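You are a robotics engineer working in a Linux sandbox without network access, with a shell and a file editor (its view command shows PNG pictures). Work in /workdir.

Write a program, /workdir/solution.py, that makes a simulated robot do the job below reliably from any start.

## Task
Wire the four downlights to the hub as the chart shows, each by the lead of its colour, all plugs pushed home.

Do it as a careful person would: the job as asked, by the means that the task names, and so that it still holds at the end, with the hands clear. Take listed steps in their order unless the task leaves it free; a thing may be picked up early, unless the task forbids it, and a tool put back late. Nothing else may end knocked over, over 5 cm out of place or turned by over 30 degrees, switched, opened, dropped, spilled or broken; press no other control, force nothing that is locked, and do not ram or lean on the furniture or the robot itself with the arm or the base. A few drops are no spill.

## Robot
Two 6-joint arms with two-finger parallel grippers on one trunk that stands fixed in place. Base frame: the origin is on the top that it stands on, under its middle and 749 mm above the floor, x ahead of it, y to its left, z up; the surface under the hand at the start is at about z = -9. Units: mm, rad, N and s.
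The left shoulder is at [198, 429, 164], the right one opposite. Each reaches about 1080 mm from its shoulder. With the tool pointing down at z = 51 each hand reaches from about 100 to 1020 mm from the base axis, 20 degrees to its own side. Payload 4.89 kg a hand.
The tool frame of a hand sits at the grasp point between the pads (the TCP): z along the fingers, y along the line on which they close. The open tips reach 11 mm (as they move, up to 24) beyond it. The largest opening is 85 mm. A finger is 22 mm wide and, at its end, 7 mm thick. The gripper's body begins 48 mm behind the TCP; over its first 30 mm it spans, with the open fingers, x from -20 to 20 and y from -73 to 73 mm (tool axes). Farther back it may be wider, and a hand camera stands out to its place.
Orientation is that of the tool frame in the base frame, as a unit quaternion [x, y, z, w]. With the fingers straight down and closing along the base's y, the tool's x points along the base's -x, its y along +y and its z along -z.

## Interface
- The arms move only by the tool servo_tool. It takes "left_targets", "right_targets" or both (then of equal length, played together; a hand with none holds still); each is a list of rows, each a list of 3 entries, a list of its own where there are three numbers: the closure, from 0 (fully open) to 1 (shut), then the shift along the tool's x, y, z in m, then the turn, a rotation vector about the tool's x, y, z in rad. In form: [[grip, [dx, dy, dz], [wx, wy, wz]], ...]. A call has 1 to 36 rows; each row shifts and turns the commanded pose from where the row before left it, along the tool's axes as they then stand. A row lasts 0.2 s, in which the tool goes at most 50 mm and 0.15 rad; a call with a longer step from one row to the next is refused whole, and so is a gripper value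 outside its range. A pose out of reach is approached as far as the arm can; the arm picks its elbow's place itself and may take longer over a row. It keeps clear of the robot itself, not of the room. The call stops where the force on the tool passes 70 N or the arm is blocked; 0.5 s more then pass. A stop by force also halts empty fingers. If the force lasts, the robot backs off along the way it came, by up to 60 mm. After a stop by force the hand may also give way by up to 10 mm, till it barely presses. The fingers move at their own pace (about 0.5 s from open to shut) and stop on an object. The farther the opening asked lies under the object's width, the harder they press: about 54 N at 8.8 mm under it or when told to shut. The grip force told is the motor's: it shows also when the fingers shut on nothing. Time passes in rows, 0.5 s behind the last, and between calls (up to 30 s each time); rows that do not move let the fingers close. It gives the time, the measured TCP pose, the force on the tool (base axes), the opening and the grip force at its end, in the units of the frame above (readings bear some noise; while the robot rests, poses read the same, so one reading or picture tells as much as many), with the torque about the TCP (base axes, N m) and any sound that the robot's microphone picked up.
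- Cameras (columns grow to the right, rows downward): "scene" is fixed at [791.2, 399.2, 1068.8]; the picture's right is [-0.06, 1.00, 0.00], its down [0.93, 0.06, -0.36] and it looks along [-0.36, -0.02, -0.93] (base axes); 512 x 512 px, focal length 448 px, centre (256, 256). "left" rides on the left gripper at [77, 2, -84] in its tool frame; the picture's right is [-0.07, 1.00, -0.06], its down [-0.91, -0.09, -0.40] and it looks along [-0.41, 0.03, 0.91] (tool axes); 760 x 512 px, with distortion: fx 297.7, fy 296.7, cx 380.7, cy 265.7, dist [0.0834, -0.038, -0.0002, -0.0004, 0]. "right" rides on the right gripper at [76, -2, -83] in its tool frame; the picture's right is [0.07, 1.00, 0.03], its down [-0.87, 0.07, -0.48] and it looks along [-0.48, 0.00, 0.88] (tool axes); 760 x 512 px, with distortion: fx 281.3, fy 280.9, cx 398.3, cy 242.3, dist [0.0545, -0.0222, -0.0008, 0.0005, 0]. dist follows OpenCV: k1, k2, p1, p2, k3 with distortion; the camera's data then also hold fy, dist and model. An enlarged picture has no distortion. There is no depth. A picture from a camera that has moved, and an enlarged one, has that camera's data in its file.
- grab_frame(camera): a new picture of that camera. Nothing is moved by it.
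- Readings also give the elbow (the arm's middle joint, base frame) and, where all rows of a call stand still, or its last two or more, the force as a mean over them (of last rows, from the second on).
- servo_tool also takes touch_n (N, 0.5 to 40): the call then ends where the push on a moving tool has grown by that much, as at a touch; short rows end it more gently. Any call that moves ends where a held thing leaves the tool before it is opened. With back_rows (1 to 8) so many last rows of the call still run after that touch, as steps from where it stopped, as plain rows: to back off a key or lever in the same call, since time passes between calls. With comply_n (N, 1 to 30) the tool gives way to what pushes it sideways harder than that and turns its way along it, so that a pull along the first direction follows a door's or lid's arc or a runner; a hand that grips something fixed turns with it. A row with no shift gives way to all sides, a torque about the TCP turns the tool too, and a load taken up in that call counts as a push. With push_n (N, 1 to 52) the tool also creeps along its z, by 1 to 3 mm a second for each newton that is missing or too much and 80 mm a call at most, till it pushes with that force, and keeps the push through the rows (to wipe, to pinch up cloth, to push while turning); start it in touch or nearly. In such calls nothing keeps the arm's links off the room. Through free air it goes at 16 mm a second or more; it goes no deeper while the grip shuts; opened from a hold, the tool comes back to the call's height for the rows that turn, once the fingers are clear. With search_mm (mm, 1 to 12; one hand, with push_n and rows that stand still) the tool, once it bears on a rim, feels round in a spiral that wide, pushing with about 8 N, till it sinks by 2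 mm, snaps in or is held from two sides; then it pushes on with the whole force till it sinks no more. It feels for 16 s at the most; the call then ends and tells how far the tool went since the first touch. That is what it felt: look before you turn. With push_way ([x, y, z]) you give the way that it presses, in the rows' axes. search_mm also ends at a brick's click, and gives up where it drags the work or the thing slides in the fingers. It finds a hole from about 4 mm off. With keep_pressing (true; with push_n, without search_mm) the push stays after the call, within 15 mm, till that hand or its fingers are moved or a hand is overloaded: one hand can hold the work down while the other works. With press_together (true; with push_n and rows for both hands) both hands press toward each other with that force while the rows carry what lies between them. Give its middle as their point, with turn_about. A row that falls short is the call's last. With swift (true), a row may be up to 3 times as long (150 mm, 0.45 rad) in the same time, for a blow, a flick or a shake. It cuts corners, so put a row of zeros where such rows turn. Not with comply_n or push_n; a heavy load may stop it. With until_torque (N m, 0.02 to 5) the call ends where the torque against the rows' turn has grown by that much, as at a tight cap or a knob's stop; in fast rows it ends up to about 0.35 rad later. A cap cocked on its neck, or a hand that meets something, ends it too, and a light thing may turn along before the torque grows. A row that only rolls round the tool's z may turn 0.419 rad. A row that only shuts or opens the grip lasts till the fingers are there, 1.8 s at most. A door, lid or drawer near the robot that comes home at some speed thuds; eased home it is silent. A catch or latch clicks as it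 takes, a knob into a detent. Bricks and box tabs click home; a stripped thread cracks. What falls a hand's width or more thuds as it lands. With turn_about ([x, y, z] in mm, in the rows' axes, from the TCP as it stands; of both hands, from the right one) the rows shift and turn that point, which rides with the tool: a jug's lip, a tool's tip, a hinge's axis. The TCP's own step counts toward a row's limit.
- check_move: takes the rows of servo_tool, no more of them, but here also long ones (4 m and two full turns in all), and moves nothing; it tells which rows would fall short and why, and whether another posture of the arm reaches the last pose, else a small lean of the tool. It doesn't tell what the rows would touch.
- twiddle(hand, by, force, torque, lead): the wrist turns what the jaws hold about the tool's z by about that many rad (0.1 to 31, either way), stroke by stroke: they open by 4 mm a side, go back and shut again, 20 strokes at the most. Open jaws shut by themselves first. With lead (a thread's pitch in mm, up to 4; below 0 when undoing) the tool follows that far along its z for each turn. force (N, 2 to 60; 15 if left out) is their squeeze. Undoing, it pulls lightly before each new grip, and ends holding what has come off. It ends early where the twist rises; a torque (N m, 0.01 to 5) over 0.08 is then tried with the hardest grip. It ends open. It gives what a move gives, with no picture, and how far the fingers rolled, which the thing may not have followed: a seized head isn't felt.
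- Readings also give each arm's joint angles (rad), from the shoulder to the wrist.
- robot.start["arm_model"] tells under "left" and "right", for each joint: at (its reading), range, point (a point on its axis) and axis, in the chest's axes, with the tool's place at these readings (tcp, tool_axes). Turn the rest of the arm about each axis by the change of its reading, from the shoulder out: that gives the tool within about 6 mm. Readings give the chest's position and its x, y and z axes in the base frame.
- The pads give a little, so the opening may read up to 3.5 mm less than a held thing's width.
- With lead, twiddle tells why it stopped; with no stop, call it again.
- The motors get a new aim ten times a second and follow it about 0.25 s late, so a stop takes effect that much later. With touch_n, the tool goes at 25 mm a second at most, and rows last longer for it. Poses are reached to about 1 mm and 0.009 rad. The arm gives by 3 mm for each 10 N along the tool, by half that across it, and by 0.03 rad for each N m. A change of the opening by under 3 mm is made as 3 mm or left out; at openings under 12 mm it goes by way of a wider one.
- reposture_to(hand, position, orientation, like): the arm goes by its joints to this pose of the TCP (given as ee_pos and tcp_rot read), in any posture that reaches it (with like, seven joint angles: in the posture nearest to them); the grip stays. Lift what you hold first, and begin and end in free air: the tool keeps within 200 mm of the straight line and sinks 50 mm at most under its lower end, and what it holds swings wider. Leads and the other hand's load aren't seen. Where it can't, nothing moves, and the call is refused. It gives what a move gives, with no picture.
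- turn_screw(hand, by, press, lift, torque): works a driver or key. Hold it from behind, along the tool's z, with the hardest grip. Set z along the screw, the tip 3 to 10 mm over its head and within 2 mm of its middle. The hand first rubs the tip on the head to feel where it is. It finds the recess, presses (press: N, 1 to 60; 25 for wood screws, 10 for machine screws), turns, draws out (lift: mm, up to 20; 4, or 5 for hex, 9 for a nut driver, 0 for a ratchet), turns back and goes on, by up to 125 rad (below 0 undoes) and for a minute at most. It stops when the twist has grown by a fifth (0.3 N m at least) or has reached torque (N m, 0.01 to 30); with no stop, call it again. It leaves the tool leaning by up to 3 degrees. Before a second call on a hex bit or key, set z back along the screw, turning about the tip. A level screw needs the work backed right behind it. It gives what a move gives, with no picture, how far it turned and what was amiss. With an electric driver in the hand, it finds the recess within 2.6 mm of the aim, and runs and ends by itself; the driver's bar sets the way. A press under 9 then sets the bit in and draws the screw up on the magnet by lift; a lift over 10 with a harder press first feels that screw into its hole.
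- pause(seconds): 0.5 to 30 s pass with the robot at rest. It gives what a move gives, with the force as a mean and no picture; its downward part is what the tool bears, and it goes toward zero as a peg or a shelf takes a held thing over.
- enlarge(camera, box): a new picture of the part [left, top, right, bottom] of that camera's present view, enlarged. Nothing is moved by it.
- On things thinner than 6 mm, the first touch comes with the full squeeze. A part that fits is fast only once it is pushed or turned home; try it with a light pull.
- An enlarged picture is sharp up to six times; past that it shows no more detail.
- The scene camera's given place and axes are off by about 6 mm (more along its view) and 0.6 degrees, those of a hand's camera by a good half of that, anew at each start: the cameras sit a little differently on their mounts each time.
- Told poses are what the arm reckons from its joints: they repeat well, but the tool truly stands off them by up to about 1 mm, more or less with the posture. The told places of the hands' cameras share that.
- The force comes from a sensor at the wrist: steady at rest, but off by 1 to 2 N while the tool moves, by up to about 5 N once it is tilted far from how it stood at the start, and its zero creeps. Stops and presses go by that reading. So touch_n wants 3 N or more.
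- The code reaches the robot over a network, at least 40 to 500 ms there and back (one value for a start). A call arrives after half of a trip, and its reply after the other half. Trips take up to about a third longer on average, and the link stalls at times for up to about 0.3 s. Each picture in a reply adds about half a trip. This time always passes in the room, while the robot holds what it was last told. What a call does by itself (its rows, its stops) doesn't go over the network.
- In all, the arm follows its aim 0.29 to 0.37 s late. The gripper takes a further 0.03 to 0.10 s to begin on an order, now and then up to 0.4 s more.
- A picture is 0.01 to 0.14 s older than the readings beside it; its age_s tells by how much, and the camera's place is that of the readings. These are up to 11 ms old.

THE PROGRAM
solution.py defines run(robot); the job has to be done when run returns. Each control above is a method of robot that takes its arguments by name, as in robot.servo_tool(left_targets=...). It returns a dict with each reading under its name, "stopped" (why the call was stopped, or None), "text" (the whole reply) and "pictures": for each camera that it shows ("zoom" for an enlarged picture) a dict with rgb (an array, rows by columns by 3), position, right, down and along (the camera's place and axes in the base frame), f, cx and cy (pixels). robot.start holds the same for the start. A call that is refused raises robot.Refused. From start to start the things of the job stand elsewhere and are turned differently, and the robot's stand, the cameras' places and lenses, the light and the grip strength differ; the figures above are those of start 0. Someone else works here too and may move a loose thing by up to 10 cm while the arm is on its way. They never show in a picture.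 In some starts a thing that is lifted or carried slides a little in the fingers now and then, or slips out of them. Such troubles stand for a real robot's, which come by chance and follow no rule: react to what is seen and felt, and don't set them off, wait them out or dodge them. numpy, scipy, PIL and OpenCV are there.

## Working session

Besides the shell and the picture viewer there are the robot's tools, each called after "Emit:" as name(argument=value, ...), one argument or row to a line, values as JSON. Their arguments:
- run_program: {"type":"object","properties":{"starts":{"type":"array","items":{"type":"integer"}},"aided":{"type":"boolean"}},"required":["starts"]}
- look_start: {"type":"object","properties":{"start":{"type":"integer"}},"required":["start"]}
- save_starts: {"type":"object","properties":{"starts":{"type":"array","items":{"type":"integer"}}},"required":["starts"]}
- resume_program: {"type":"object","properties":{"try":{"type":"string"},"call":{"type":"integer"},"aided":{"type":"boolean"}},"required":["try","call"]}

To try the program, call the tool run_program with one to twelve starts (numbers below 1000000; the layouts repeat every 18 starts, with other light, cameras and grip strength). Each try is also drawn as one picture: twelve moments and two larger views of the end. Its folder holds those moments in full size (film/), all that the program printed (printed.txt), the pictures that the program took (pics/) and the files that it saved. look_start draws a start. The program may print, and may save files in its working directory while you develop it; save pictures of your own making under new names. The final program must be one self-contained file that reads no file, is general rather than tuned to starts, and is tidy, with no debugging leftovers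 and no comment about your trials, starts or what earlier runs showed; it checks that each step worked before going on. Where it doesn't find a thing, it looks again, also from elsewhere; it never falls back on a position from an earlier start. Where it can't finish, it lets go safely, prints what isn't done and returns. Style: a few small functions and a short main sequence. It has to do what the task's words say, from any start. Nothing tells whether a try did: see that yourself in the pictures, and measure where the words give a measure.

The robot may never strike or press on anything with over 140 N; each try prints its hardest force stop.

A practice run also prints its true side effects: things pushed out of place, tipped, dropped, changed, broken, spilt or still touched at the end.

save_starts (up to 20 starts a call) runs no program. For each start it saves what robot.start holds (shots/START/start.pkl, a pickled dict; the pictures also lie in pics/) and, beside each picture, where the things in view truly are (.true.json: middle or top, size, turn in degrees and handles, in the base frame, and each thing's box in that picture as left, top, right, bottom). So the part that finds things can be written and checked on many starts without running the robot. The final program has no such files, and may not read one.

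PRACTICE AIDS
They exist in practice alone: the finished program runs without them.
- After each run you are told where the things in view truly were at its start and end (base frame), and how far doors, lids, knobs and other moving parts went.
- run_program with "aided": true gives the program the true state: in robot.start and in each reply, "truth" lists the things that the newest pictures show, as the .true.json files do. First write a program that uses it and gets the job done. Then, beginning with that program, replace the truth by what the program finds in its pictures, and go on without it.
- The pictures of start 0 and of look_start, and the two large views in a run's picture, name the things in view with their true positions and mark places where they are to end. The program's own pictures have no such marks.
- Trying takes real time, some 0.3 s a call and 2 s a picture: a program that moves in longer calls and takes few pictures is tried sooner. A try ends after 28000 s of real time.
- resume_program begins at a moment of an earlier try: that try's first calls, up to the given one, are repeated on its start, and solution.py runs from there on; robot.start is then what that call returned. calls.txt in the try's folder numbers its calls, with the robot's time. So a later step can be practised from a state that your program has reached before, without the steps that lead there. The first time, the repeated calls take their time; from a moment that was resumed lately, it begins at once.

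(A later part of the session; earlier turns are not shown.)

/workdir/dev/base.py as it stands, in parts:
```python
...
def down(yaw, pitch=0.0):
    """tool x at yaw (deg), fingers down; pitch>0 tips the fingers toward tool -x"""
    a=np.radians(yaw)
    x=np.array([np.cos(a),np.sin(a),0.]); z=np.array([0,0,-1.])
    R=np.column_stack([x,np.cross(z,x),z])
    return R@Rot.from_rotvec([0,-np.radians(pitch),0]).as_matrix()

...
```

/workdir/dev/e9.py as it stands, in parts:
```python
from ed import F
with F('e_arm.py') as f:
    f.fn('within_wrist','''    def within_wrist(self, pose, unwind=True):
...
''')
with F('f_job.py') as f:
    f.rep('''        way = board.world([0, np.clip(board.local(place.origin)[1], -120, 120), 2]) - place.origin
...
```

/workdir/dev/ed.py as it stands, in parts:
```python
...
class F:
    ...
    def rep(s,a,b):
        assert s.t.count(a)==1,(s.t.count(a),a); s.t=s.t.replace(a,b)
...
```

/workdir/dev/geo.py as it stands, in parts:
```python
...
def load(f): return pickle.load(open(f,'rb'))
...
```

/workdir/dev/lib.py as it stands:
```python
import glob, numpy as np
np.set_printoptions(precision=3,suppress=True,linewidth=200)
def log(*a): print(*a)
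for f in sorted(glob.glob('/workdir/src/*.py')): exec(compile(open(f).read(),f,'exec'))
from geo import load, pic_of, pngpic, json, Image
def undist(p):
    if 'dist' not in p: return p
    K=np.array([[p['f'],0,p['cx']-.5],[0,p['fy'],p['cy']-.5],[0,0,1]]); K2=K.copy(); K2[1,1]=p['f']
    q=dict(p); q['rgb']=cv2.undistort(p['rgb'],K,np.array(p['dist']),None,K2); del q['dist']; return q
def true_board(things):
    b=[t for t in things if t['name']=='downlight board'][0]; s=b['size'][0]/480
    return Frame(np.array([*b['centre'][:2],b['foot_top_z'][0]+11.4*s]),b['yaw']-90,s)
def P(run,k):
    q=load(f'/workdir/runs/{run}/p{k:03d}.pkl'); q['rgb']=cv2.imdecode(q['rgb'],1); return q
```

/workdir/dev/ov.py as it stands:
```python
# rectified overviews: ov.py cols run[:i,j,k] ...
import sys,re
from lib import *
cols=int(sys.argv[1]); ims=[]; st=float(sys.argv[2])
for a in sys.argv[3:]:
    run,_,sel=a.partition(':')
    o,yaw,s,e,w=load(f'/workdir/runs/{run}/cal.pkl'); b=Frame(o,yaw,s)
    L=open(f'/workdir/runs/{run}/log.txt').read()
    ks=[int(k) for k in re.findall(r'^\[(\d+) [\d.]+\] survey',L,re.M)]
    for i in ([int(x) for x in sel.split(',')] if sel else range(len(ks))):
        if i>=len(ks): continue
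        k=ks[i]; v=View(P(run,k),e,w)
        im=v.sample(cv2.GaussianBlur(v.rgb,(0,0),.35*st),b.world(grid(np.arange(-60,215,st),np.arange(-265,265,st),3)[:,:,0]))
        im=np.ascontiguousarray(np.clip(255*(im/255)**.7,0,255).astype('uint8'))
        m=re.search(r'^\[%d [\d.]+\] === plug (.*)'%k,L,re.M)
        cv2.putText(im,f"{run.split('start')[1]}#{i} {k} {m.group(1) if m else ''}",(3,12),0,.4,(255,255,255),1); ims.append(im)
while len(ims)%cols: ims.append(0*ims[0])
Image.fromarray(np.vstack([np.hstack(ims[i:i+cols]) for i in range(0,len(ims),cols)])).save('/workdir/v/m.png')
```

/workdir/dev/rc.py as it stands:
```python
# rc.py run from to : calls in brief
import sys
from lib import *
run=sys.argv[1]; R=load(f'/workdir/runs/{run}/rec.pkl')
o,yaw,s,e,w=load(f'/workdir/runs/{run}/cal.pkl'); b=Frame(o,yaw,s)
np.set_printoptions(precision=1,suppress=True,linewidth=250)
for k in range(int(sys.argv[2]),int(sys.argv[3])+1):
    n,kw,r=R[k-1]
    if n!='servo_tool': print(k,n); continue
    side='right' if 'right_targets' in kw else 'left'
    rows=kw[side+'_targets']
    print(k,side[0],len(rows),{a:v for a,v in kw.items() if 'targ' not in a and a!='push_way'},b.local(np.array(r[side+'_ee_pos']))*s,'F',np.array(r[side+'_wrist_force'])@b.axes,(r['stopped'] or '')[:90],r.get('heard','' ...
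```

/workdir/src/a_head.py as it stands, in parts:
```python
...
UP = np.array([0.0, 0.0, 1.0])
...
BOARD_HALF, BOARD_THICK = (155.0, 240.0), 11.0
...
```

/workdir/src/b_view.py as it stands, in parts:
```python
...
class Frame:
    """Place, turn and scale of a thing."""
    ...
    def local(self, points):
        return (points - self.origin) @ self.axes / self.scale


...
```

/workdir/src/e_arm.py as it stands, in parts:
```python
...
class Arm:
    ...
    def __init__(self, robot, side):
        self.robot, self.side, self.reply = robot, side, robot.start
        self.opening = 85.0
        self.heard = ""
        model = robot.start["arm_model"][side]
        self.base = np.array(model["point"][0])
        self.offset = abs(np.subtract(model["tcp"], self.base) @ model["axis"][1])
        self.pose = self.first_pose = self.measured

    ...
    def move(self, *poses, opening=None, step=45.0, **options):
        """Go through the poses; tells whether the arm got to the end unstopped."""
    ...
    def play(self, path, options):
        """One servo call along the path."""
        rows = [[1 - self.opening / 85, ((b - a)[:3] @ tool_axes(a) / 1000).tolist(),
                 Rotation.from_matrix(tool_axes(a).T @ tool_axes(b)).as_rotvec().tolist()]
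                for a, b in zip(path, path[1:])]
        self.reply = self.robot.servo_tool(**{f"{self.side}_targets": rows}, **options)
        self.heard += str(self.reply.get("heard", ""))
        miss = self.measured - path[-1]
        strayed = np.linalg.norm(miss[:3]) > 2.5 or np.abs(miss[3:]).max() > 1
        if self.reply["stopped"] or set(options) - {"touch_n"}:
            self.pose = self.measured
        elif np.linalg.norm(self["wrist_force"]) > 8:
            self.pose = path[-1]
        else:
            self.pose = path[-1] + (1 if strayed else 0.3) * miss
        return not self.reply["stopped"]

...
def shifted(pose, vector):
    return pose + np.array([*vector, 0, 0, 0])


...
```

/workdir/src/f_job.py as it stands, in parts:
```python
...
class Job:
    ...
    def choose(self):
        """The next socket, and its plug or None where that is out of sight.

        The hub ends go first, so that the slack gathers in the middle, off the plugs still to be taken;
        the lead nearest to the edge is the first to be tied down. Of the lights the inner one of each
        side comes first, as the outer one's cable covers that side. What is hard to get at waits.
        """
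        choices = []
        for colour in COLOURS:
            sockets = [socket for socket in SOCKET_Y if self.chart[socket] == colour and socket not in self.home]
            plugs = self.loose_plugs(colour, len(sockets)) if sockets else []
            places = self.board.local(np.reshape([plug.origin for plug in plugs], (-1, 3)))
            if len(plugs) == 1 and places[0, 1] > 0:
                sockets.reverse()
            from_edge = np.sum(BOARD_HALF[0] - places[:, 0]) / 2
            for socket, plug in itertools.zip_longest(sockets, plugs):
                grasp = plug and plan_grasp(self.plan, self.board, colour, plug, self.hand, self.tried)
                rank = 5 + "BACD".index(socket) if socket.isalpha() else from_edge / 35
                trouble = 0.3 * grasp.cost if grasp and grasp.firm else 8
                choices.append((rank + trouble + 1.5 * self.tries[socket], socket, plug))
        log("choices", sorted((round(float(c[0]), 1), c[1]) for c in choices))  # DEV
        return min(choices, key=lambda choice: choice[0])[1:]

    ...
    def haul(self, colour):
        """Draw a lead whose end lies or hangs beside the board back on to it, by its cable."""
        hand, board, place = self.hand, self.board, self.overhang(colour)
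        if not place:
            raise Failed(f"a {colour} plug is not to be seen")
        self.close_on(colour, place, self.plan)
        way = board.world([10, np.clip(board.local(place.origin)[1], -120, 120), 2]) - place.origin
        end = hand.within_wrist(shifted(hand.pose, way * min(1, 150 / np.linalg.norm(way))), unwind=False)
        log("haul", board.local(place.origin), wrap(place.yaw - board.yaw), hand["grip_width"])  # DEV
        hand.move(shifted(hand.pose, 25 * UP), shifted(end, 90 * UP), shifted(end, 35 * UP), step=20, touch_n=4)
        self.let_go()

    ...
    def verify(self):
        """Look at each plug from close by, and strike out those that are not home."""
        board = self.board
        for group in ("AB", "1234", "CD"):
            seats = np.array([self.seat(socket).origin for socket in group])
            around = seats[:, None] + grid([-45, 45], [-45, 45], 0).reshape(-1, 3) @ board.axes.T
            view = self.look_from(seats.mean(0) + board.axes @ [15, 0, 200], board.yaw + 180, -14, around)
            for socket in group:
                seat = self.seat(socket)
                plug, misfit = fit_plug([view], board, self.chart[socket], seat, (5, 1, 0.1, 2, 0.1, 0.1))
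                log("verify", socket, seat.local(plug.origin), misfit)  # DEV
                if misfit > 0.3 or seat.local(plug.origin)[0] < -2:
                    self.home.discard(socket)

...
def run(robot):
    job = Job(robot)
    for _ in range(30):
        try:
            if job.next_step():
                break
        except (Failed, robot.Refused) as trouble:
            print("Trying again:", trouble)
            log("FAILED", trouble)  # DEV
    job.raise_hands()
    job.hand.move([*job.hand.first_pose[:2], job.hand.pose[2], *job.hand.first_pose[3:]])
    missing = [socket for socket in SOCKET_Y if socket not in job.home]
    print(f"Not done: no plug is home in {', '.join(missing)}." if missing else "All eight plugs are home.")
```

```bash
cd /workdir; export PYTHONPATH=dev:$PYTHONPATH; grep -vE "found|choices| push |verify" runs/017_start10/log.txt | cut -c1-210 | sed -E 's/ +/ /g'; python dev/ov.py 4 1.3 017_start10
```

```text
[3 497.0] board [568.49 351.6 12.73] 41.11 1.11 err [ 1.01 1.21 -0.67 0.27 -0.12 -0.18] white [1.06 0.98 0.96] [0.28 0.35 0.38 0.21] ([573.0, 350.0, 34.0], 131.0, [533.0, 345.0, 69.0])
[5 498.1] survey [ True True True True] [ 2.04 -3.79 2.4 -3.83 3.64 -3.81 3.81 -3.95]
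[5 498.1] === plug A yellow
[5 498.1] grasp [-2. -0. 20.56] [331.9 0. 0. ] 33.53 0.15 True
[7 506.6] down 0.57 [-0.16 1.11 0.57 0.03 -0.13 0.22] [ 0.5 -1.8 0.1] 33.9
[8 507.7] haul [143. -1. 2.] -6.71 2.7
[9 514.5] > stopped in row 10 (left hand): the force on the tool changed by as much as was asked; the commanded pose now l
[13 521.9] survey [ True True True True] [ 0.08 -0.09 -0. -0.07 0.03 -0.04 -0.22 -0.08]
[13 521.9] === plug A yellow
[13 521.9] grasp [-2. 0. 20.56] [0. 0. 0.] 22.3 0.21 True
[15 531.4] down 0.37 [-0.69 -0.42 0.37 0.07 0.22 0.07] [ 0.7 -1.5 0. ] 22.5
[16 532.5] haul [143. 13. 2.] -3.37 1.5
[17 539.5] > stopped in row 10 (left hand): the force on the tool changed by as much as was asked; the commanded pose now l
[21 547.7] survey [ True True True True] [-2.36 0.1 -2.35 0.1 -2.17 0.22 -2.3 0.13]
[21 547.7] === plug A yellow
[21 547.7] grasp [-2. -0. 20.56] [0. 0. 0.] 22.3 0.0 True
[23 557.2] down 0.57 [-0.47 -0.28 0.57 0.12 -0.04 0.11] [ 0.4 -0.9 0. ] 22.5
[24 558.3] haul [142. 20. 2.] 0.0 1.5
[25 565.0] > stopped in row 10 (left hand): the force on the tool changed by as much as was asked; the commanded pose now l
[29 573.0] survey [ True True True True] [0.11 0.09 0.07 0.08 0.25 0.15 0.08 0.08]
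[29 573.0] === plug A yellow
[29 573.0] grasp [ 1. 0. 20.56] [333.66 0. 0. ] 32.83 0.5 True
[31 581.9] > the left upper arm leant on something, up to 7 N
[31 581.9] down 0.07 [ 0.48 0.32 0.07 0.23 -0.1 -0.24] [ 0.4 -1.9 0.1] 33.3
[32 583.0] > the left upper arm leant on something, up to 7 N
[32 583.0] haul [142. 18. 2.] -6.71 1.5
[33 589.3] > the left upper arm leant on something, up to 6 N | stopped in row 9 (left hand): the force on the tool changed by as much as was asked; the commanded pose now li
[37 596.4] survey [ True True True True] [ 0.05 -0.15 0.06 -0.14 0.22 -0.1 0.08 -0.23]
[37 596.4] === plug A yellow
[37 596.4] grasp [-7. 0. 20.56] [345.81 0. 0. ] 27.97 0.5 True
[39 605.1] down 0.17 [-0.1 0.07 0.17 0.12 0.1 0.24] [ 0.4 -1. 0.1] 28.5
[40 606.2] haul [142. 13. 2.] -19.44 1.2
[41 612.6] > stopped in row 9 (left hand): the force on the tool changed by as much as was asked; the commanded pose now li
[45 619.6] survey [ True True True True] [ 0.02 0.11 -0.02 0.09 0.12 0.17 -0.07 0.04]
[45 619.6] === plug A yellow
[45 619.6] grasp [-12. -0. 20.56] [335.67 0. 0. ] 32.03 2.27 True
[47 628.3] down 0.17 [ 0.05 -0.18 0.17 0.06 -0.12 0.11] [ 0.3 -0.4 0.2] 31.5
[48 629.4] haul [142. 14. 2.] -9.46 1.2
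[49 635.7] > stopped in row 9 (left hand): the force on the tool changed by as much as was asked; the commanded pose now li
[53 642.8] survey [ True True True True] [ 0.21 -0.18 0.23 -0.15 0.42 -0.05 0.29 -0.14]
[53 642.8] === plug A yellow
[53 642.8] grasp [-2. 0. 20.56] [345.86 0. 0. ] 27.95 4.0 True
[55 651.5] down 0.27 [ 0.24 -0.26 0.27 -0.04 -0.13 0.22] [ 0.5 -1. 0.1] 28.5
[56 652.6] haul [142. 13. 2.] -19.44 1.2
[61 669.9] survey [ True True True True] [0.18 0.02 0.14 0.02 0.22 0.15 0.08 0.01]
[61 669.9] === plug A yellow
[65 676.7] inspect yellow [117.1 -3.41 11.77] [ 5.9 23.67 -5.68] 0.0 true [-0.19 0.84 -0.77] tilt 63
[65 676.7] grasp [-2. -1.55 15.59] [-0. 23.67 0. ] 22.3 0.0 True
[66 679.1] > the left upper arm leant on something, up to 74 N | stopped in row 6 (left hand): the arm was blocked (upper arm on something outside); the commanded pose is now 
[66 679.1] FAILED the arm was stopped on its way
[67 685.0] > the left upper arm leant on something, up to 53 N
[68 685.0] survey [ True True True True] [ 0.14 -0.3 0.23 -0.29 0.65 -0.18 0.54 -0.23]
[68 685.0] === plug A yellow
[72 691.6] inspect yellow [116.95 -2.93 10.96] [ 5.72 23.36 -6.05] 0.0 true [-0.46 0.86 0.13] tilt 63
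[72 691.6] grasp [-7. -1.65 15.57] [-0. 23.36 0. ] 22.3 0.5 True
[73 694.0] > the left upper arm leant on something, up to 66 N
[74 697.4] > the left upper arm leant on something, up to 64 N
[74 697.4] down 1.63 [ 0.33 -0.47 1.83 -0.31 -0.13 -0.38] [ 0.4 -2. 0.2] 22.8
[75 698.5] > the left upper arm leant on something, up to 62 N
[75 698.5] gripped 13.5 [ 8.35 0. -18.65] 0.23 [ 0.9 -0.7 0.3]
[76 713.4] > the left upper arm leant on something, up to 59 N
[76 713.4] carried [-0.47 -0.39 -0.4 ]
[77 713.4] held yellow [ 9.34 -199.98 59. ] [179.68 1.23 -0.09] 0.02 [0.79 0.63 0.69] slid 1.36 hook 0.0 13.5 true [-0.06 -0.52 -0.1 ] tilt 87
[80 719.8] > stopped in row 5 (right hand): the force on the tool changed by as much as was asked; the commanded pose now l
[81 722.1] hold [-14.73 5.58 46.8 ]
[88 728.6] > heard: snap
[96 739.2] survey [ True True True True] [0.75 0.05 1.04 0.05 2.08 0.14 2.2 0. ]
[106 756.0] cpu 4.43
```

View /workdir/v/m.png

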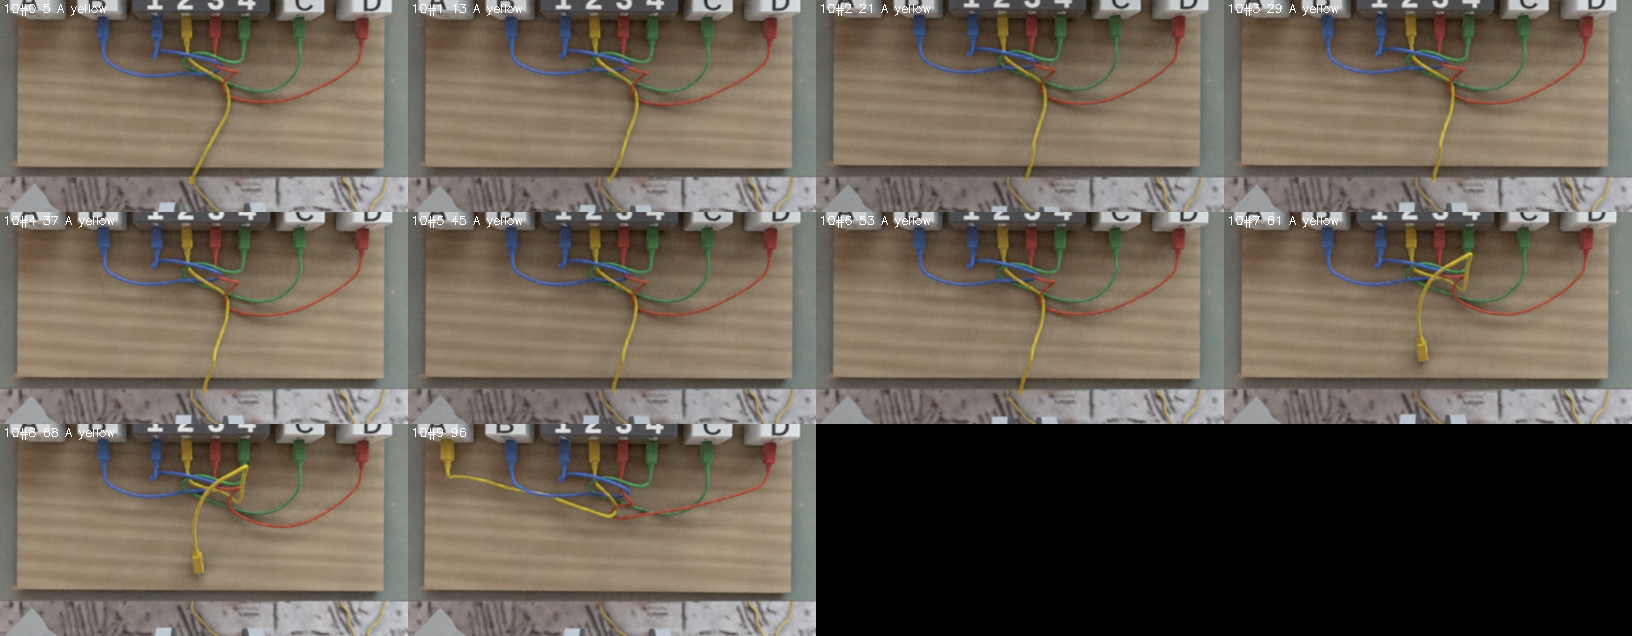

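```bash
cd /workdir && export PYTHONPATH=dev:$PYTHONPATH; for k in 9 17 25 41 49 57; do python dev/rc.py 017_start10 $k $k | cut -c1-90; done; cat > dev/lean.py <<'E'
import sys,re,glob
from lib import *
np.set_printoptions(precision=0,suppress=True,linewidth=250)
for run in sorted(glob.glob('/workdir/runs/'+sys.argv[1])):
    R=load(run+'/rec.pkl'); o,yaw,s,e,w=load(run+'/cal.pkl'); b=Frame(o,yaw,s); out=[]
    for k,(n,kw,r) in enumerate(R,1):
        m=re.search(r'the (\w+ [\w ]+?) leant on something, up to (\d+) N',r.get('text',''))
        if m: out.append(f"{k}:{m.group(1)[0]}{m.group(1).split()[1][0]} {m.group(2)}N q{np.degrees(r['left_joint angles'][:2])} {b.local(np.array(r['left_ee_pos']))}")
    if out: print(run.split('/')[-1]); print('  '+'\n  '.join(out[:int(sys.argv[2])]))
E
python dev/lean.py '015_*' 30;  python dev/lean.py '017_*' 30; python - <<'E'
from lib import *
import json
for i in (10,0,4,7):
    t={x['name']:x for x in json.load(open(f'shots/{i}/pics/000_scene.true.json'))['things']}
    print(i,{k:v for k,v in t['wiring chart'].items() if k in('centre','size','yaw')})
print(load('shots/10/start.pkl')['arm_model']['left']['point'])
E
```

```text
9 l 14 {'touch_n': 4} [53.1 -4.9 97.5] F [ 1.8 -1.6 -1.7] stopped in row 10 (left hand): t
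17 l 14 {'touch_n': 4} [ 46.3   9.8 100. ] F [-0.1 -1.1 -0.6] stopped in row 10 (left hand
25 l 14 {'touch_n': 4} [49.6 17.1 98.1] F [-1.  -1.3 -0.2] stopped in row 10 (left hand): 
41 l 14 {'touch_n': 4} [51.8 12.7 93.7] F [-0.4 -1.8 -0.2] stopped in row 9 (left hand): t
49 l 14 {'touch_n': 4} [48.2 13.2 92.9] F [-0.5 -1.3 -0.6] stopped in row 9 (left hand): t
57 l 14 {'touch_n': 4} [ 9.9  9.8 61.4] F [-0.7 -0.5  1.5]  
015_start10
  58:lu 25N q[ 1. 44.] [ 104. -191.   24.]
  59:lu 24N q[ 1. 44.] [ 104. -191.   24.]
  60:lu 24N q[-10.  11.] [11. 17. 77.]
  265:lu 14N q[-4. 41.] [ 137. -138.   23.]
  266:lu 14N q[-4. 41.] [ 137. -138.   23.]
  267:lu 14N q[ 8. 35.] [  16. -207.   76.]
017_start10
  31:lu 7N q[-17.  29.] [144.  13.  23.]
  32:lu 7N q[-17.  29.] [144.  13.  22.]
  33:lu 6N q[-13.  15.] [58. 13. 82.]
  66:lu 74N q[-19.  33.] [143.  -6.  96.]
  67:lu 53N q[-16.  20.] [ 94.  -1. 368.]
  73:lu 66N q[-19.  34.] [140.  -7.  83.]
  74:lu 64N q[-18.  35.] [118.  -9.  30.]
  75:lu 62N q[-18.  35.] [118.  -8.  29.]
  76:lu 59N q[ 8. 35.] [  18. -204.   75.]
10 {'centre': [296.0, 141.0, 126.0], 'size': [399.0, 183.0, 252.0], 'yaw': 123.0}
0 {'centre': [325.0, 11.0, 122.0], 'size': [416.0, 191.0, 263.0], 'yaw': 138.0}
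4 {'centre': [269.0, 56.0, 122.0], 'size': [395.0, 181.0, 249.0], 'yaw': 139.0}
7 {'centre': [242.0, 53.0, 123.0], 'size': [417.0, 191.0, 264.0], 'yaw': 126.0}
[[60.0, 420.0, 0.0], [76.7, 283.0, 0.0], [76.7, 283.0, 0.0], [-248.0, 375.4, 289.5], [123.4, 420.7, 406.4], [138.8, 294.6, 406.4], [238.2, 306.9, 306.6]]
```

View /workdir/runs/017_start10/film.png

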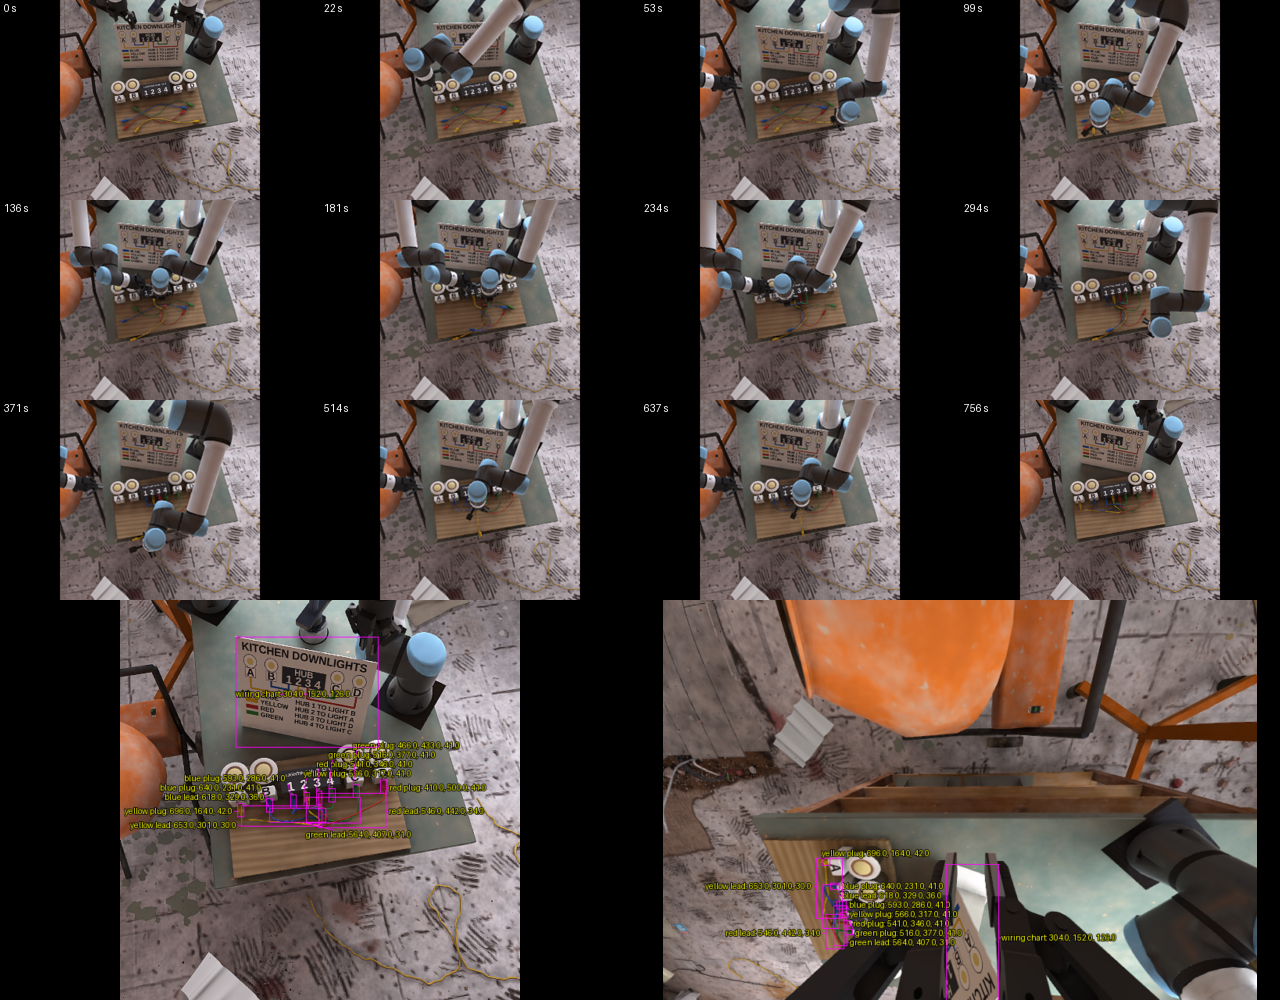

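```bash
cd /workdir && export PYTHONPATH=dev:$PYTHONPATH; cat > dev/e10.py <<'E'
from ed import F
with F('e_arm.py') as f:
    f.rep("self.pose = self.first_pose = self.measured","self.pose = self.measured")
with F('f_job.py') as f:
    f.rep('''    job.hand.move([*job.hand.first_pose[:2], job.hand.pose[2], *job.hand.first_pose[3:]])
''','')
    f.rep('("AB", "1234", "CD")','("CD", "1234", "AB")')
    f.rep('''        hand.move(shifted(hand.pose, 25 * UP), shifted(end, 90 * UP), shifted(end, 35 * UP), step=20, touch_n=4)
''','''        stops = ((hand.pose, 25), ((hand.pose + end) / 2, 90), (end, 110), (end, 35))
        hand.move(*[shifted(pose, lift * UP) for pose, lift in stops], step=20, touch_n=9)
''')
    f.rep('''            from_edge = np.sum(BOARD_HALF[0] - places[:, 0]) / 2
''','''            out = places[:, 0].mean() if len(plugs) == 2 and places[:, 0].max() < BOARD_HALF[0] else np.inf
''')
    f.rep("else from_edge / 35","else 2 + out / 50 if out < 122 else 0")
    f.rep('''the plugs still to be taken;
        the lead nearest to the edge is the first to be tied down. Of the lights the inner one of each
        side comes first, as the outer one's cable covers that side. What is hard to get at waits.''','''the plugs still to be taken:
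        a lead near the edge before it can fall, then the inner ones, so that they don't wind round the rest.
        On each side the outer light comes last, as its cable covers that side. What is hard to get at waits.''')
E
python dev/e10.py; sh dev/build.sh
```

```text
1045 solution.py
```

Emit:
run_program(
  starts=[0,1,4,6,7,10,12,16,17,8,13,2],
  aided=true,
)

```text
start 0: the program ran to its end; ended at 446 s after 251 calls; force stops 0; side effects: none; picture: runs/018_start0/film.png
truly, at the start (base frame, mm): blue lead middle [519.0, 339.0, 5.0]; blue plug middle [656.0, 216.0, 9.0], turned -7.0 degrees; blue plug middle [362.0, 432.0, 9.0], turned 166.0 degrees; yellow lead middle [544.0, 409.0, 5.0]; yellow plug middle [681.0, 290.0, 9.0], turned -52.0 degrees; yellow plug middle [418.0, 544.0, 9.0], turned -116.0 degrees; red lead middle [574.0, 416.0, 4.0]; red plug middle [654.0, 268.0, 10.0], turned 103.0 degrees; red plug middle [435.0, 462.0, 9.0], turned 173.0 degrees; green lead middle [472.0, 343.0, 5.0]; green plug middle [604.0, 217.0, 9.0], turned 164.0 degrees; green plug middle [341.0, 471.0, 9.0], turned 9.0 degrees; wiring chart middle [325.0, 11.0, 122.0], turned 138.0 degrees; downlight board middle [463.0, 307.0, 22.0], turned 136.0 degrees
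truly, at the end (base frame, mm): blue lead middle [533.0, 309.0, 20.0]; blue plug middle [534.0, 204.0, 29.0], turned -50.0 degrees; blue plug middle [486.0, 251.0, 30.0], turned -82.0 degrees; yellow lead middle [560.0, 288.0, 24.0]; yellow plug middle [592.0, 149.0, 29.0], turned 136.0 degrees; yellow plug middle [460.0, 277.0, 29.0], turned -5.0 degrees; red lead middle [441.0, 405.0, 23.0]; red plug middle [434.0, 302.0, 29.0], turned 75.0 degrees; red plug middle [301.0, 430.0, 29.0], turned 40.0 degrees; green lead middle [454.0, 368.0, 20.0]; green plug middle [407.0, 327.0, 29.0], turned -26.0 degrees; green plug middle [359.0, 374.0, 30.0], turned -43.0 degrees; downlight board middle [464.0, 307.0, 22.0], turned 136.0 degrees; wiring chart middle [325.0, 11.0, 122.0], turned 138.0 degrees
All eight plugs are home.

start 1: the program ran to its end; ended at 545 s after 294 calls; force stops 0; side effects: none; picture: runs/018_start1/film.png
truly, at the start (base frame, mm): blue lead middle [544.0, 332.0, 8.0]; blue plug middle [658.0, 211.0, 11.0], turned 51.0 degrees; blue plug middle [413.0, 443.0, 11.0], turned 19.0 degrees; yellow lead middle [544.0, 354.0, 12.0]; yellow plug middle [688.0, 287.0, 11.0], turned -128.0 degrees; yellow plug middle [466.0, 515.0, 11.0], turned 90.0 degrees; red lead middle [559.0, 347.0, 8.0]; red plug middle [697.0, 253.0, 11.0], turned 63.0 degrees; red plug middle [432.0, 483.0, 11.0], turned -32.0 degrees; green lead middle [482.0, 348.0, 8.0]; green plug middle [565.0, 195.0, 11.0], turned -95.0 degrees; green plug middle [315.0, 413.0, 11.0], turned 21.0 degrees; wiring chart middle [272.0, 10.0, 120.0], turned 130.0 degrees; downlight board middle [467.0, 290.0, 26.0], turned 134.0 degrees
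truly, at the end (base frame, mm): blue lead middle [539.0, 286.0, 21.0]; blue plug middle [542.0, 172.0, 34.0], turned 134.0 degrees; blue plug middle [490.0, 227.0, 34.0], turned 113.0 degrees; yellow lead middle [555.0, 251.0, 32.0]; yellow plug middle [604.0, 108.0, 34.0], turned -46.0 degrees; yellow plug middle [462.0, 256.0, 33.0], turned 69.0 degrees; red lead middle [437.0, 401.0, 24.0]; red plug middle [434.0, 286.0, 35.0], turned 133.0 degrees; red plug middle [291.0, 434.0, 34.0], turned -47.0 degrees; green lead middle [466.0, 367.0, 20.0]; green plug middle [406.0, 315.0, 34.0], turned -33.0 degrees; green plug middle [353.0, 369.0, 34.0], turned 133.0 degrees; downlight board middle [467.0, 290.0, 26.0], turned 134.0 degrees
Trying again: the red plug has slipped in the fingers
Trying again: the red plug has to be taken anew
Trying again: something is in the way of the red lead
All eight plugs are home.

start 4: the program ran to its end; ended at 540 s after 303 calls; force stops 0; side effects: none; picture: runs/018_start4/film.png
truly, at the start (base frame, mm): blue lead middle [493.0, 326.0, 13.0]; blue plug middle [627.0, 242.0, 15.0], turned 159.0 degrees; blue plug middle [350.0, 385.0, 15.0], turned -163.0 degrees; yellow lead middle [545.0, 394.0, 12.0]; yellow plug middle [683.0, 293.0, 15.0], turned 173.0 degrees; yellow plug middle [415.0, 512.0, 15.0], turned -172.0 degrees; red lead middle [543.0, 359.0, 12.0]; red plug middle [665.0, 246.0, 15.0], turned 121.0 degrees; red plug middle [406.0, 446.0, 15.0], turned -162.0 degrees; green lead middle [479.0, 306.0, 12.0]; green plug middle [619.0, 208.0, 15.0], turned -112.0 degrees; green plug middle [361.0, 433.0, 15.0], turned 158.0 degrees; wiring chart middle [269.0, 56.0, 122.0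], turned 139.0 degrees; downlight board middle [475.0, 285.0, 28.0], turned 140.0 degrees
truly, at the end (base frame, mm): blue lead middle [526.0, 281.0, 24.0]; blue plug middle [552.0, 191.0, 34.0], turned -130.0 degrees; blue plug middle [502.0, 233.0, 35.0], turned -57.0 degrees; yellow lead middle [578.0, 276.0, 23.0]; yellow plug middle [612.0, 141.0, 35.0], turned -41.0 degrees; yellow plug middle [475.0, 256.0, 34.0], turned 43.0 degrees; red lead middle [443.0, 373.0, 20.0]; red plug middle [448.0, 278.0, 35.0], turned -27.0 degrees; red plug middle [310.0, 393.0, 35.0], turned 140.0 degrees; green lead middle [461.0, 330.0, 26.0]; green plug middle [420.0, 301.0, 35.0], turned -30.0 degrees; green plug middle [370.0, 343.0, 35.0], turned -40.0 degrees; downlight board middle [476.0, 285.0, 28.0], turned 140.0 degrees
Trying again: the plug didn't go into socket C
All eight plugs are home.

start 6: the program ran to its end; ended at 511 s after 269 calls; force stops 0; side effects: none; picture: runs/018_start6/film.png
truly, at the start (base frame, mm): blue lead middle [611.0, 402.0, 9.0]; blue plug middle [757.0, 275.0, 12.0], turned -39.0 degrees; blue plug middle [459.0, 523.0, 12.0], turned -33.0 degrees; yellow lead middle [610.0, 469.0, 11.0]; yellow plug middle [775.0, 380.0, 12.0], turned -62.0 degrees; yellow plug middle [482.0, 609.0, 12.0], turned -86.0 degrees; red lead middle [631.0, 439.0, 9.0]; red plug middle [762.0, 308.0, 12.0], turned -92.0 degrees; red plug middle [476.0, 548.0, 12.0], turned -71.0 degrees; green lead middle [575.0, 429.0, 11.0]; green plug middle [668.0, 295.0, 12.0], turned -142.0 degrees; green plug middle [410.0, 484.0, 12.0], turned -146.0 degrees; wiring chart middle [410.0, 55.0, 116.0], turned 137.0 degrees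; downlight board middle [543.0, 354.0, 27.0], turned 140.0 degrees
truly, at the end (base frame, mm): blue lead middle [624.0, 362.0, 26.0]; blue plug middle [629.0, 246.0, 34.0], turned -112.0 degrees; blue plug middle [571.0, 294.0, 35.0], turned -120.0 degrees; yellow lead middle [645.0, 333.0, 36.0]; yellow plug middle [697.0, 190.0, 35.0], turned 143.0 degrees; yellow plug middle [540.0, 320.0, 35.0], turned 126.0 degrees; red lead middle [502.0, 443.0, 35.0]; red plug middle [509.0, 345.0, 35.0], turned 140.0 degrees; red plug middle [351.0, 475.0, 35.0], turned 140.0 degrees; green lead middle [531.0, 427.0, 26.0]; green plug middle [478.0, 371.0, 35.0], turned -45.0 degrees; green plug middle [420.0, 418.0, 35.0], turned -168.0 degrees; downlight board middle [542.0, 353.0, 27.0], turned 141.0 degrees; wiring chart middle [410.0, 55.0, 116.0], turned 137.0 degrees
All eight plugs are home.

start 7: the program ran to its end; ended at 555 s after 307 calls; force stops 0; side effects: none; picture: runs/018_start7/film.png
truly, at the start (base frame, mm): blue lead middle [537.0, 278.0, 6.0]; blue plug middle [677.0, 159.0, 9.0], turned 96.0 degrees; blue plug middle [412.0, 407.0, 9.0], turned -179.0 degrees; yellow lead middle [552.0, 367.0, 6.0]; yellow plug middle [676.0, 248.0, 9.0], turned 150.0 degrees; yellow plug middle [428.0, 491.0, 9.0], turned 127.0 degrees; red lead middle [541.0, 308.0, 6.0]; red plug middle [684.0, 195.0, 9.0], turned 146.0 degrees; red plug middle [418.0, 442.0, 9.0], turned 152.0 degrees; green lead middle [476.0, 289.0, 6.0]; green plug middle [557.0, 140.0, 9.0], turned 42.0 degrees; green plug middle [327.0, 392.0, 9.0], turned 130.0 degrees; downlight board middle [469.0, 259.0, 23.0], turned 135.0 degrees; wiring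 chart middle [242.0, 53.0, 123.0], turned 126.0 degrees
truly, at the end (base frame, mm): blue lead middle [538.0, 260.0, 26.0]; blue plug middle [539.0, 152.0, 30.0], turned -8.0 degrees; blue plug middle [489.0, 202.0, 30.0], turned -11.0 degrees; yellow lead middle [553.0, 232.0, 39.0]; yellow plug middle [596.0, 95.0, 30.0], turned 136.0 degrees; yellow plug middle [463.0, 228.0, 30.0], turned 14.0 degrees; red lead middle [447.0, 347.0, 31.0]; red plug middle [438.0, 254.0, 31.0], turned -5.0 degrees; red plug middle [305.0, 386.0, 30.0], turned 135.0 degrees; green lead middle [471.0, 351.0, 27.0]; green plug middle [412.0, 279.0, 30.0], turned -49.0 degrees; green plug middle [362.0, 329.0, 30.0], turned 135.0 degrees; downlight board middle [468.0, 258.0, 23.0], turned 135.0 degrees
Trying again: the red plug has to be taken anew
Trying again: the plug didn't go into socket A
All eight plugs are home.

start 10: the program ran to its end; ended at 487 s after 270 calls; force stops 0; side effects: none; picture: runs/018_start10/film.png
truly, at the start (base frame, mm): blue lead middle [616.0, 352.0, 18.0]; blue plug middle [766.0, 238.0, 19.0], turned 137.0 degrees; blue plug middle [512.0, 504.0, 19.0], turned 168.0 degrees; yellow lead middle [643.0, 446.0, 19.0]; yellow plug middle [775.0, 329.0, 19.0], turned 15.0 degrees; yellow plug middle [546.0, 609.0, 19.0], turned -71.0 degrees; red lead middle [667.0, 390.0, 16.0]; red plug middle [794.0, 268.0, 19.0], turned 36.0 degrees; red plug middle [539.0, 513.0, 19.0], turned -9.0 degrees; green lead middle [581.0, 396.0, 16.0]; green plug middle [670.0, 254.0, 19.0], turned -97.0 degrees; green plug middle [476.0, 531.0, 19.0], turned -125.0 degrees; wiring chart middle [296.0, 141.0, 126.0], turned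 123.0 degrees; downlight board middle [568.0, 351.0, 34.0], turned 131.0 degrees
truly, at the end (base frame, mm): blue lead middle [647.0, 347.0, 28.0]; blue plug middle [636.0, 233.0, 41.0], turned -121.0 degrees; blue plug middle [587.0, 289.0, 41.0], turned -68.0 degrees; yellow lead middle [660.0, 314.0, 33.0]; yellow plug middle [693.0, 167.0, 41.0], turned 133.0 degrees; yellow plug middle [561.0, 319.0, 41.0], turned 112.0 degrees; red lead middle [542.0, 445.0, 34.0]; red plug middle [535.0, 349.0, 42.0], turned -3.0 degrees; red plug middle [403.0, 501.0, 41.0], turned -50.0 degrees; green lead middle [568.0, 427.0, 36.0]; green plug middle [509.0, 379.0, 42.0], turned -39.0 degrees; green plug middle [461.0, 435.0, 41.0], turned 131.0 degrees; downlight board middle [568.0, 352.0, 34.0], turned 131.0 degrees
Trying again: the blue plug has to be taken anew
All eight plugs are home.

start 12: the program ran to its end; ended at 544 s after 251 calls; force stops 0; side effects: none; picture: runs/018_start12/film.png
truly, at the start (base frame, mm): blue lead middle [605.0, 282.0, 13.0]; blue plug middle [728.0, 153.0, 15.0], turned 24.0 degrees; blue plug middle [475.0, 385.0, 15.0], turned -168.0 degrees; yellow lead middle [614.0, 341.0, 12.0]; yellow plug middle [750.0, 229.0, 15.0], turned 164.0 degrees; yellow plug middle [493.0, 474.0, 15.0], turned -178.0 degrees; red lead middle [610.0, 312.0, 12.0]; red plug middle [744.0, 187.0, 15.0], turned 124.0 degrees; red plug middle [476.0, 434.0, 15.0], turned -166.0 degrees; green lead middle [539.0, 258.0, 12.0]; green plug middle [660.0, 144.0, 15.0], turned 158.0 degrees; green plug middle [407.0, 366.0, 15.0], turned 176.0 degrees; wiring chart middle [280.0, 8.0, 127.0], turned 120.0 degrees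; downlight board middle [533.0, 241.0, 29.0], turned 137.0 degrees
truly, at the end (base frame, mm): blue lead middle [593.0, 249.0, 24.0]; blue plug middle [606.0, 141.0, 35.0], turned 139.0 degrees; blue plug middle [557.0, 186.0, 36.0], turned -51.0 degrees; yellow lead middle [619.0, 225.0, 26.0]; yellow plug middle [665.0, 87.0, 35.0], turned -42.0 degrees; yellow plug middle [530.0, 211.0, 35.0], turned 59.0 degrees; red lead middle [511.0, 321.0, 26.0]; red plug middle [504.0, 235.0, 36.0], turned -11.0 degrees; red plug middle [369.0, 360.0, 35.0], turned 137.0 degrees; green lead middle [522.0, 314.0, 27.0]; green plug middle [477.0, 260.0, 35.0], turned -26.0 degrees; green plug middle [427.0, 306.0, 35.0], turned -47.0 degrees; downlight board middle [533.0, 241.0, 29.0], turned 137.0 degrees
All eight plugs are home.

start 16: the program ran to its end; ended at 565 s after 286 calls; force stops 0; side effects: none; picture: runs/018_start16/film.png
truly, at the start (base frame, mm): blue lead middle [551.0, 348.0, 13.0]; blue plug middle [673.0, 216.0, 16.0], turned -7.0 degrees; blue plug middle [406.0, 450.0, 16.0], turned -139.0 degrees; yellow lead middle [558.0, 425.0, 13.0]; yellow plug middle [695.0, 292.0, 16.0], turned -28.0 degrees; yellow plug middle [435.0, 569.0, 16.0], turned -83.0 degrees; red lead middle [559.0, 380.0, 13.0]; red plug middle [693.0, 242.0, 16.0], turned -60.0 degrees; red plug middle [417.0, 509.0, 16.0], turned -48.0 degrees; green lead middle [535.0, 417.0, 16.0]; green plug middle [575.0, 259.0, 16.0], turned -139.0 degrees; green plug middle [378.0, 475.0, 16.0], turned -175.0 degrees; wiring chart middle [277.0, 49.0, 124.0], turned 123.0 degrees; downlight board middle [471.0, 309.0, 30.0], turned 135.0 degrees
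truly, at the end (base frame, mm): blue lead middle [531.0, 305.0, 25.0]; blue plug middle [543.0, 198.0, 37.0], turned -77.0 degrees; blue plug middle [492.0, 248.0, 38.0], turned -69.0 degrees; yellow lead middle [561.0, 279.0, 32.0]; yellow plug middle [604.0, 138.0, 38.0], turned -42.0 degrees; yellow plug middle [465.0, 275.0, 38.0], turned -61.0 degrees; red lead middle [442.0, 400.0, 29.0]; red plug middle [437.0, 302.0, 38.0], turned -45.0 degrees; red plug middle [298.0, 440.0, 38.0], turned -45.0 degrees; green lead middle [465.0, 395.0, 22.0]; green plug middle [410.0, 330.0, 37.0], turned -99.0 degrees; green plug middle [358.0, 381.0, 38.0], turned -164.0 degrees; downlight board middle [469.0, 308.0, 30.0], turned 135.0 degrees
Trying again: the red plug has to be taken anew
All eight plugs are home.

start 17: the program ran to its end; ended at 459 s after 252 calls; force stops 0; side effects: none; picture: runs/018_start17/film.png
truly, at the start (base frame, mm): blue lead middle [564.0, 247.0, 18.0]; blue plug middle [696.0, 141.0, 19.0], turned -161.0 degrees; blue plug middle [497.0, 374.0, 19.0], turned 173.0 degrees; yellow lead middle [616.0, 328.0, 17.0]; yellow plug middle [760.0, 201.0, 19.0], turned -18.0 degrees; yellow plug middle [512.0, 481.0, 19.0], turned -69.0 degrees; red lead middle [602.0, 286.0, 17.0]; red plug middle [754.0, 175.0, 19.0], turned -11.0 degrees; red plug middle [499.0, 439.0, 19.0], turned -109.0 degrees; green lead middle [535.0, 264.0, 16.0]; green plug middle [627.0, 109.0, 19.0], turned -79.0 degrees; green plug middle [401.0, 387.0, 19.0], turned -118.0 degrees; wiring chart middle [288.0, -2.0, 129.0], turned 119.0 degrees; downlight board middle [525.0, 239.0, 35.0], turned 129.0 degrees
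truly, at the end (base frame, mm): blue lead middle [579.0, 199.0, 33.0]; blue plug middle [592.0, 115.0, 42.0], turned -50.0 degrees; blue plug middle [543.0, 174.0, 42.0], turned -51.0 degrees; yellow lead middle [616.0, 192.0, 33.0]; yellow plug middle [649.0, 45.0, 42.0], turned -50.0 degrees; yellow plug middle [517.0, 206.0, 42.0], turned -43.0 degrees; red lead middle [499.0, 339.0, 28.0]; red plug middle [491.0, 237.0, 42.0], turned -51.0 degrees; red plug middle [360.0, 398.0, 42.0], turned -45.0 degrees; green lead middle [531.0, 318.0, 32.0]; green plug middle [466.0, 269.0, 42.0], turned -49.0 degrees; green plug middle [417.0, 328.0, 42.0], turned 129.0 degrees; downlight board middle [526.0, 239.0, 35.0], turned 129.0 degrees; wiring chart middle [288.0, -2.0, 129.0], turned 119.0 degrees
All eight plugs are home.

start 8: the program ran to its end; ended at 500 s after 273 calls; force stops 0; side effects: none; picture: runs/018_start8/film.png
truly, at the start (base frame, mm): blue lead middle [536.0, 408.0, 16.0]; blue plug middle [680.0, 282.0, 18.0], turned -45.0 degrees; blue plug middle [368.0, 490.0, 18.0], turned -145.0 degrees; yellow lead middle [561.0, 476.0, 16.0]; yellow plug middle [709.0, 358.0, 18.0], turned 18.0 degrees; yellow plug middle [426.0, 612.0, 18.0], turned -23.0 degrees; red lead middle [531.0, 434.0, 18.0]; red plug middle [687.0, 336.0, 18.0], turned 113.0 degrees; red plug middle [421.0, 585.0, 18.0], turned -155.0 degrees; green lead middle [493.0, 410.0, 15.0]; green plug middle [599.0, 306.0, 18.0], turned 88.0 degrees; green plug middle [378.0, 551.0, 18.0], turned -101.0 degrees; wiring chart middle [227.0, 111.0, 132.0], turned 160.0 degrees; downlight board middle [476.0, 378.0, 33.0], turned 136.0 degrees
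truly, at the end (base frame, mm): blue lead middle [593.0, 371.0, 28.0]; blue plug middle [552.0, 269.0, 40.0], turned -150.0 degrees; blue plug middle [500.0, 319.0, 40.0], turned -38.0 degrees; yellow lead middle [608.0, 345.0, 32.0]; yellow plug middle [613.0, 211.0, 40.0], turned -109.0 degrees; yellow plug middle [473.0, 346.0, 40.0], turned 19.0 degrees; red lead middle [449.0, 487.0, 32.0]; red plug middle [445.0, 373.0, 40.0], turned 134.0 degrees; red plug middle [306.0, 507.0, 40.0], turned 46.0 degrees; green lead middle [476.0, 453.0, 31.0]; green plug middle [418.0, 399.0, 40.0], turned -45.0 degrees; green plug middle [366.0, 449.0, 40.0], turned 136.0 degrees; downlight board middle [477.0, 378.0, 33.0], turned 136.0 degrees
Trying again: the green plug has to be taken anew
Trying again: the green plug has to be taken anew
All eight plugs are home.

start 13: the program ran to its end; ended at 470 s after 276 calls; force stops 0; side effects: none; picture: runs/018_start13/film.png
truly, at the start (base frame, mm): blue lead middle [617.0, 366.0, 14.0]; blue plug middle [751.0, 235.0, 16.0], turned 107.0 degrees; blue plug middle [471.0, 457.0, 17.0], turned -169.0 degrees; yellow lead middle [631.0, 404.0, 13.0]; yellow plug middle [778.0, 297.0, 16.0], turned 153.0 degrees; yellow plug middle [506.0, 534.0, 16.0], turned 155.0 degrees; red lead middle [623.0, 369.0, 16.0]; red plug middle [771.0, 252.0, 16.0], turned -152.0 degrees; red plug middle [504.0, 501.0, 18.0], turned 143.0 degrees; green lead middle [563.0, 345.0, 13.0]; green plug middle [638.0, 198.0, 16.0], turned 116.0 degrees; green plug middle [440.0, 468.0, 16.0], turned -176.0 degrees; wiring chart middle [316.0, 59.0, 128.0], turned 127.0 degrees; downlight board middle [546.0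, 301.0, 30.0], turned 140.0 degrees
truly, at the end (base frame, mm): blue lead middle [626.0, 310.0, 26.0]; blue plug middle [627.0, 199.0, 37.0], turned -40.0 degrees; blue plug middle [573.0, 245.0, 38.0], turned -47.0 degrees; yellow lead middle [652.0, 286.0, 30.0]; yellow plug middle [691.0, 145.0, 37.0], turned 178.0 degrees; yellow plug middle [545.0, 269.0, 37.0], turned 79.0 degrees; red lead middle [512.0, 392.0, 28.0]; red plug middle [369.0, 419.0, 38.0], turned 161.0 degrees; green lead middle [543.0, 372.0, 26.0]; green plug middle [487.0, 318.0, 38.0], turned 29.0 degrees; green plug middle [433.0, 364.0, 37.0], turned 61.0 degrees; downlight board middle [547.0, 301.0, 30.0], turned 140.0 degrees
Trying again: the green plug has to be taken anew
All eight plugs are home.

start 2: the program ran to its end; ended at 493 s after 263 calls; force stops 0; side effects: none; picture: runs/018_start2/film.png
truly, at the start (base frame, mm): blue lead middle [581.0, 293.0, 10.0]; blue plug middle [682.0, 130.0, 11.0], turned -63.0 degrees; blue plug middle [498.0, 452.0, 11.0], turned -68.0 degrees; yellow lead middle [612.0, 384.0, 9.0]; yellow plug middle [752.0, 251.0, 11.0], turned -34.0 degrees; yellow plug middle [492.0, 535.0, 11.0], turned -63.0 degrees; red lead middle [609.0, 347.0, 8.0]; red plug middle [736.0, 209.0, 11.0], turned -18.0 degrees; red plug middle [487.0, 496.0, 11.0], turned -35.0 degrees; green lead middle [521.0, 296.0, 8.0]; green plug middle [669.0, 178.0, 11.0], turned -60.0 degrees; green plug middle [413.0, 438.0, 11.0], turned -113.0 degrees; wiring chart middle [296.0, 67.0, 120.0], turned 137.0 degrees; downlight board middle [524.0, 282.0, 26.0], turned 132.0 degrees
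truly, at the end (base frame, mm): blue lead middle [579.0, 254.0, 22.0]; blue plug middle [596.0, 163.0, 34.0], turned -49.0 degrees; blue plug middle [546.0, 219.0, 34.0], turned -69.0 degrees; yellow lead middle [631.0, 245.0, 30.0]; yellow plug middle [656.0, 97.0, 34.0], turned 133.0 degrees; yellow plug middle [518.0, 249.0, 34.0], turned 130.0 degrees; red lead middle [495.0, 373.0, 32.0]; red plug middle [491.0, 278.0, 34.0], turned 28.0 degrees; red plug middle [353.0, 430.0, 34.0], turned 132.0 degrees; green lead middle [521.0, 357.0, 24.0]; green plug middle [464.0, 309.0, 34.0], turned -34.0 degrees; green plug middle [413.0, 364.0, 34.0], turned -173.0 degrees; downlight board middle [525.0, 282.0, 26.0], turned 132.0 degrees
All eight plugs are home.
```

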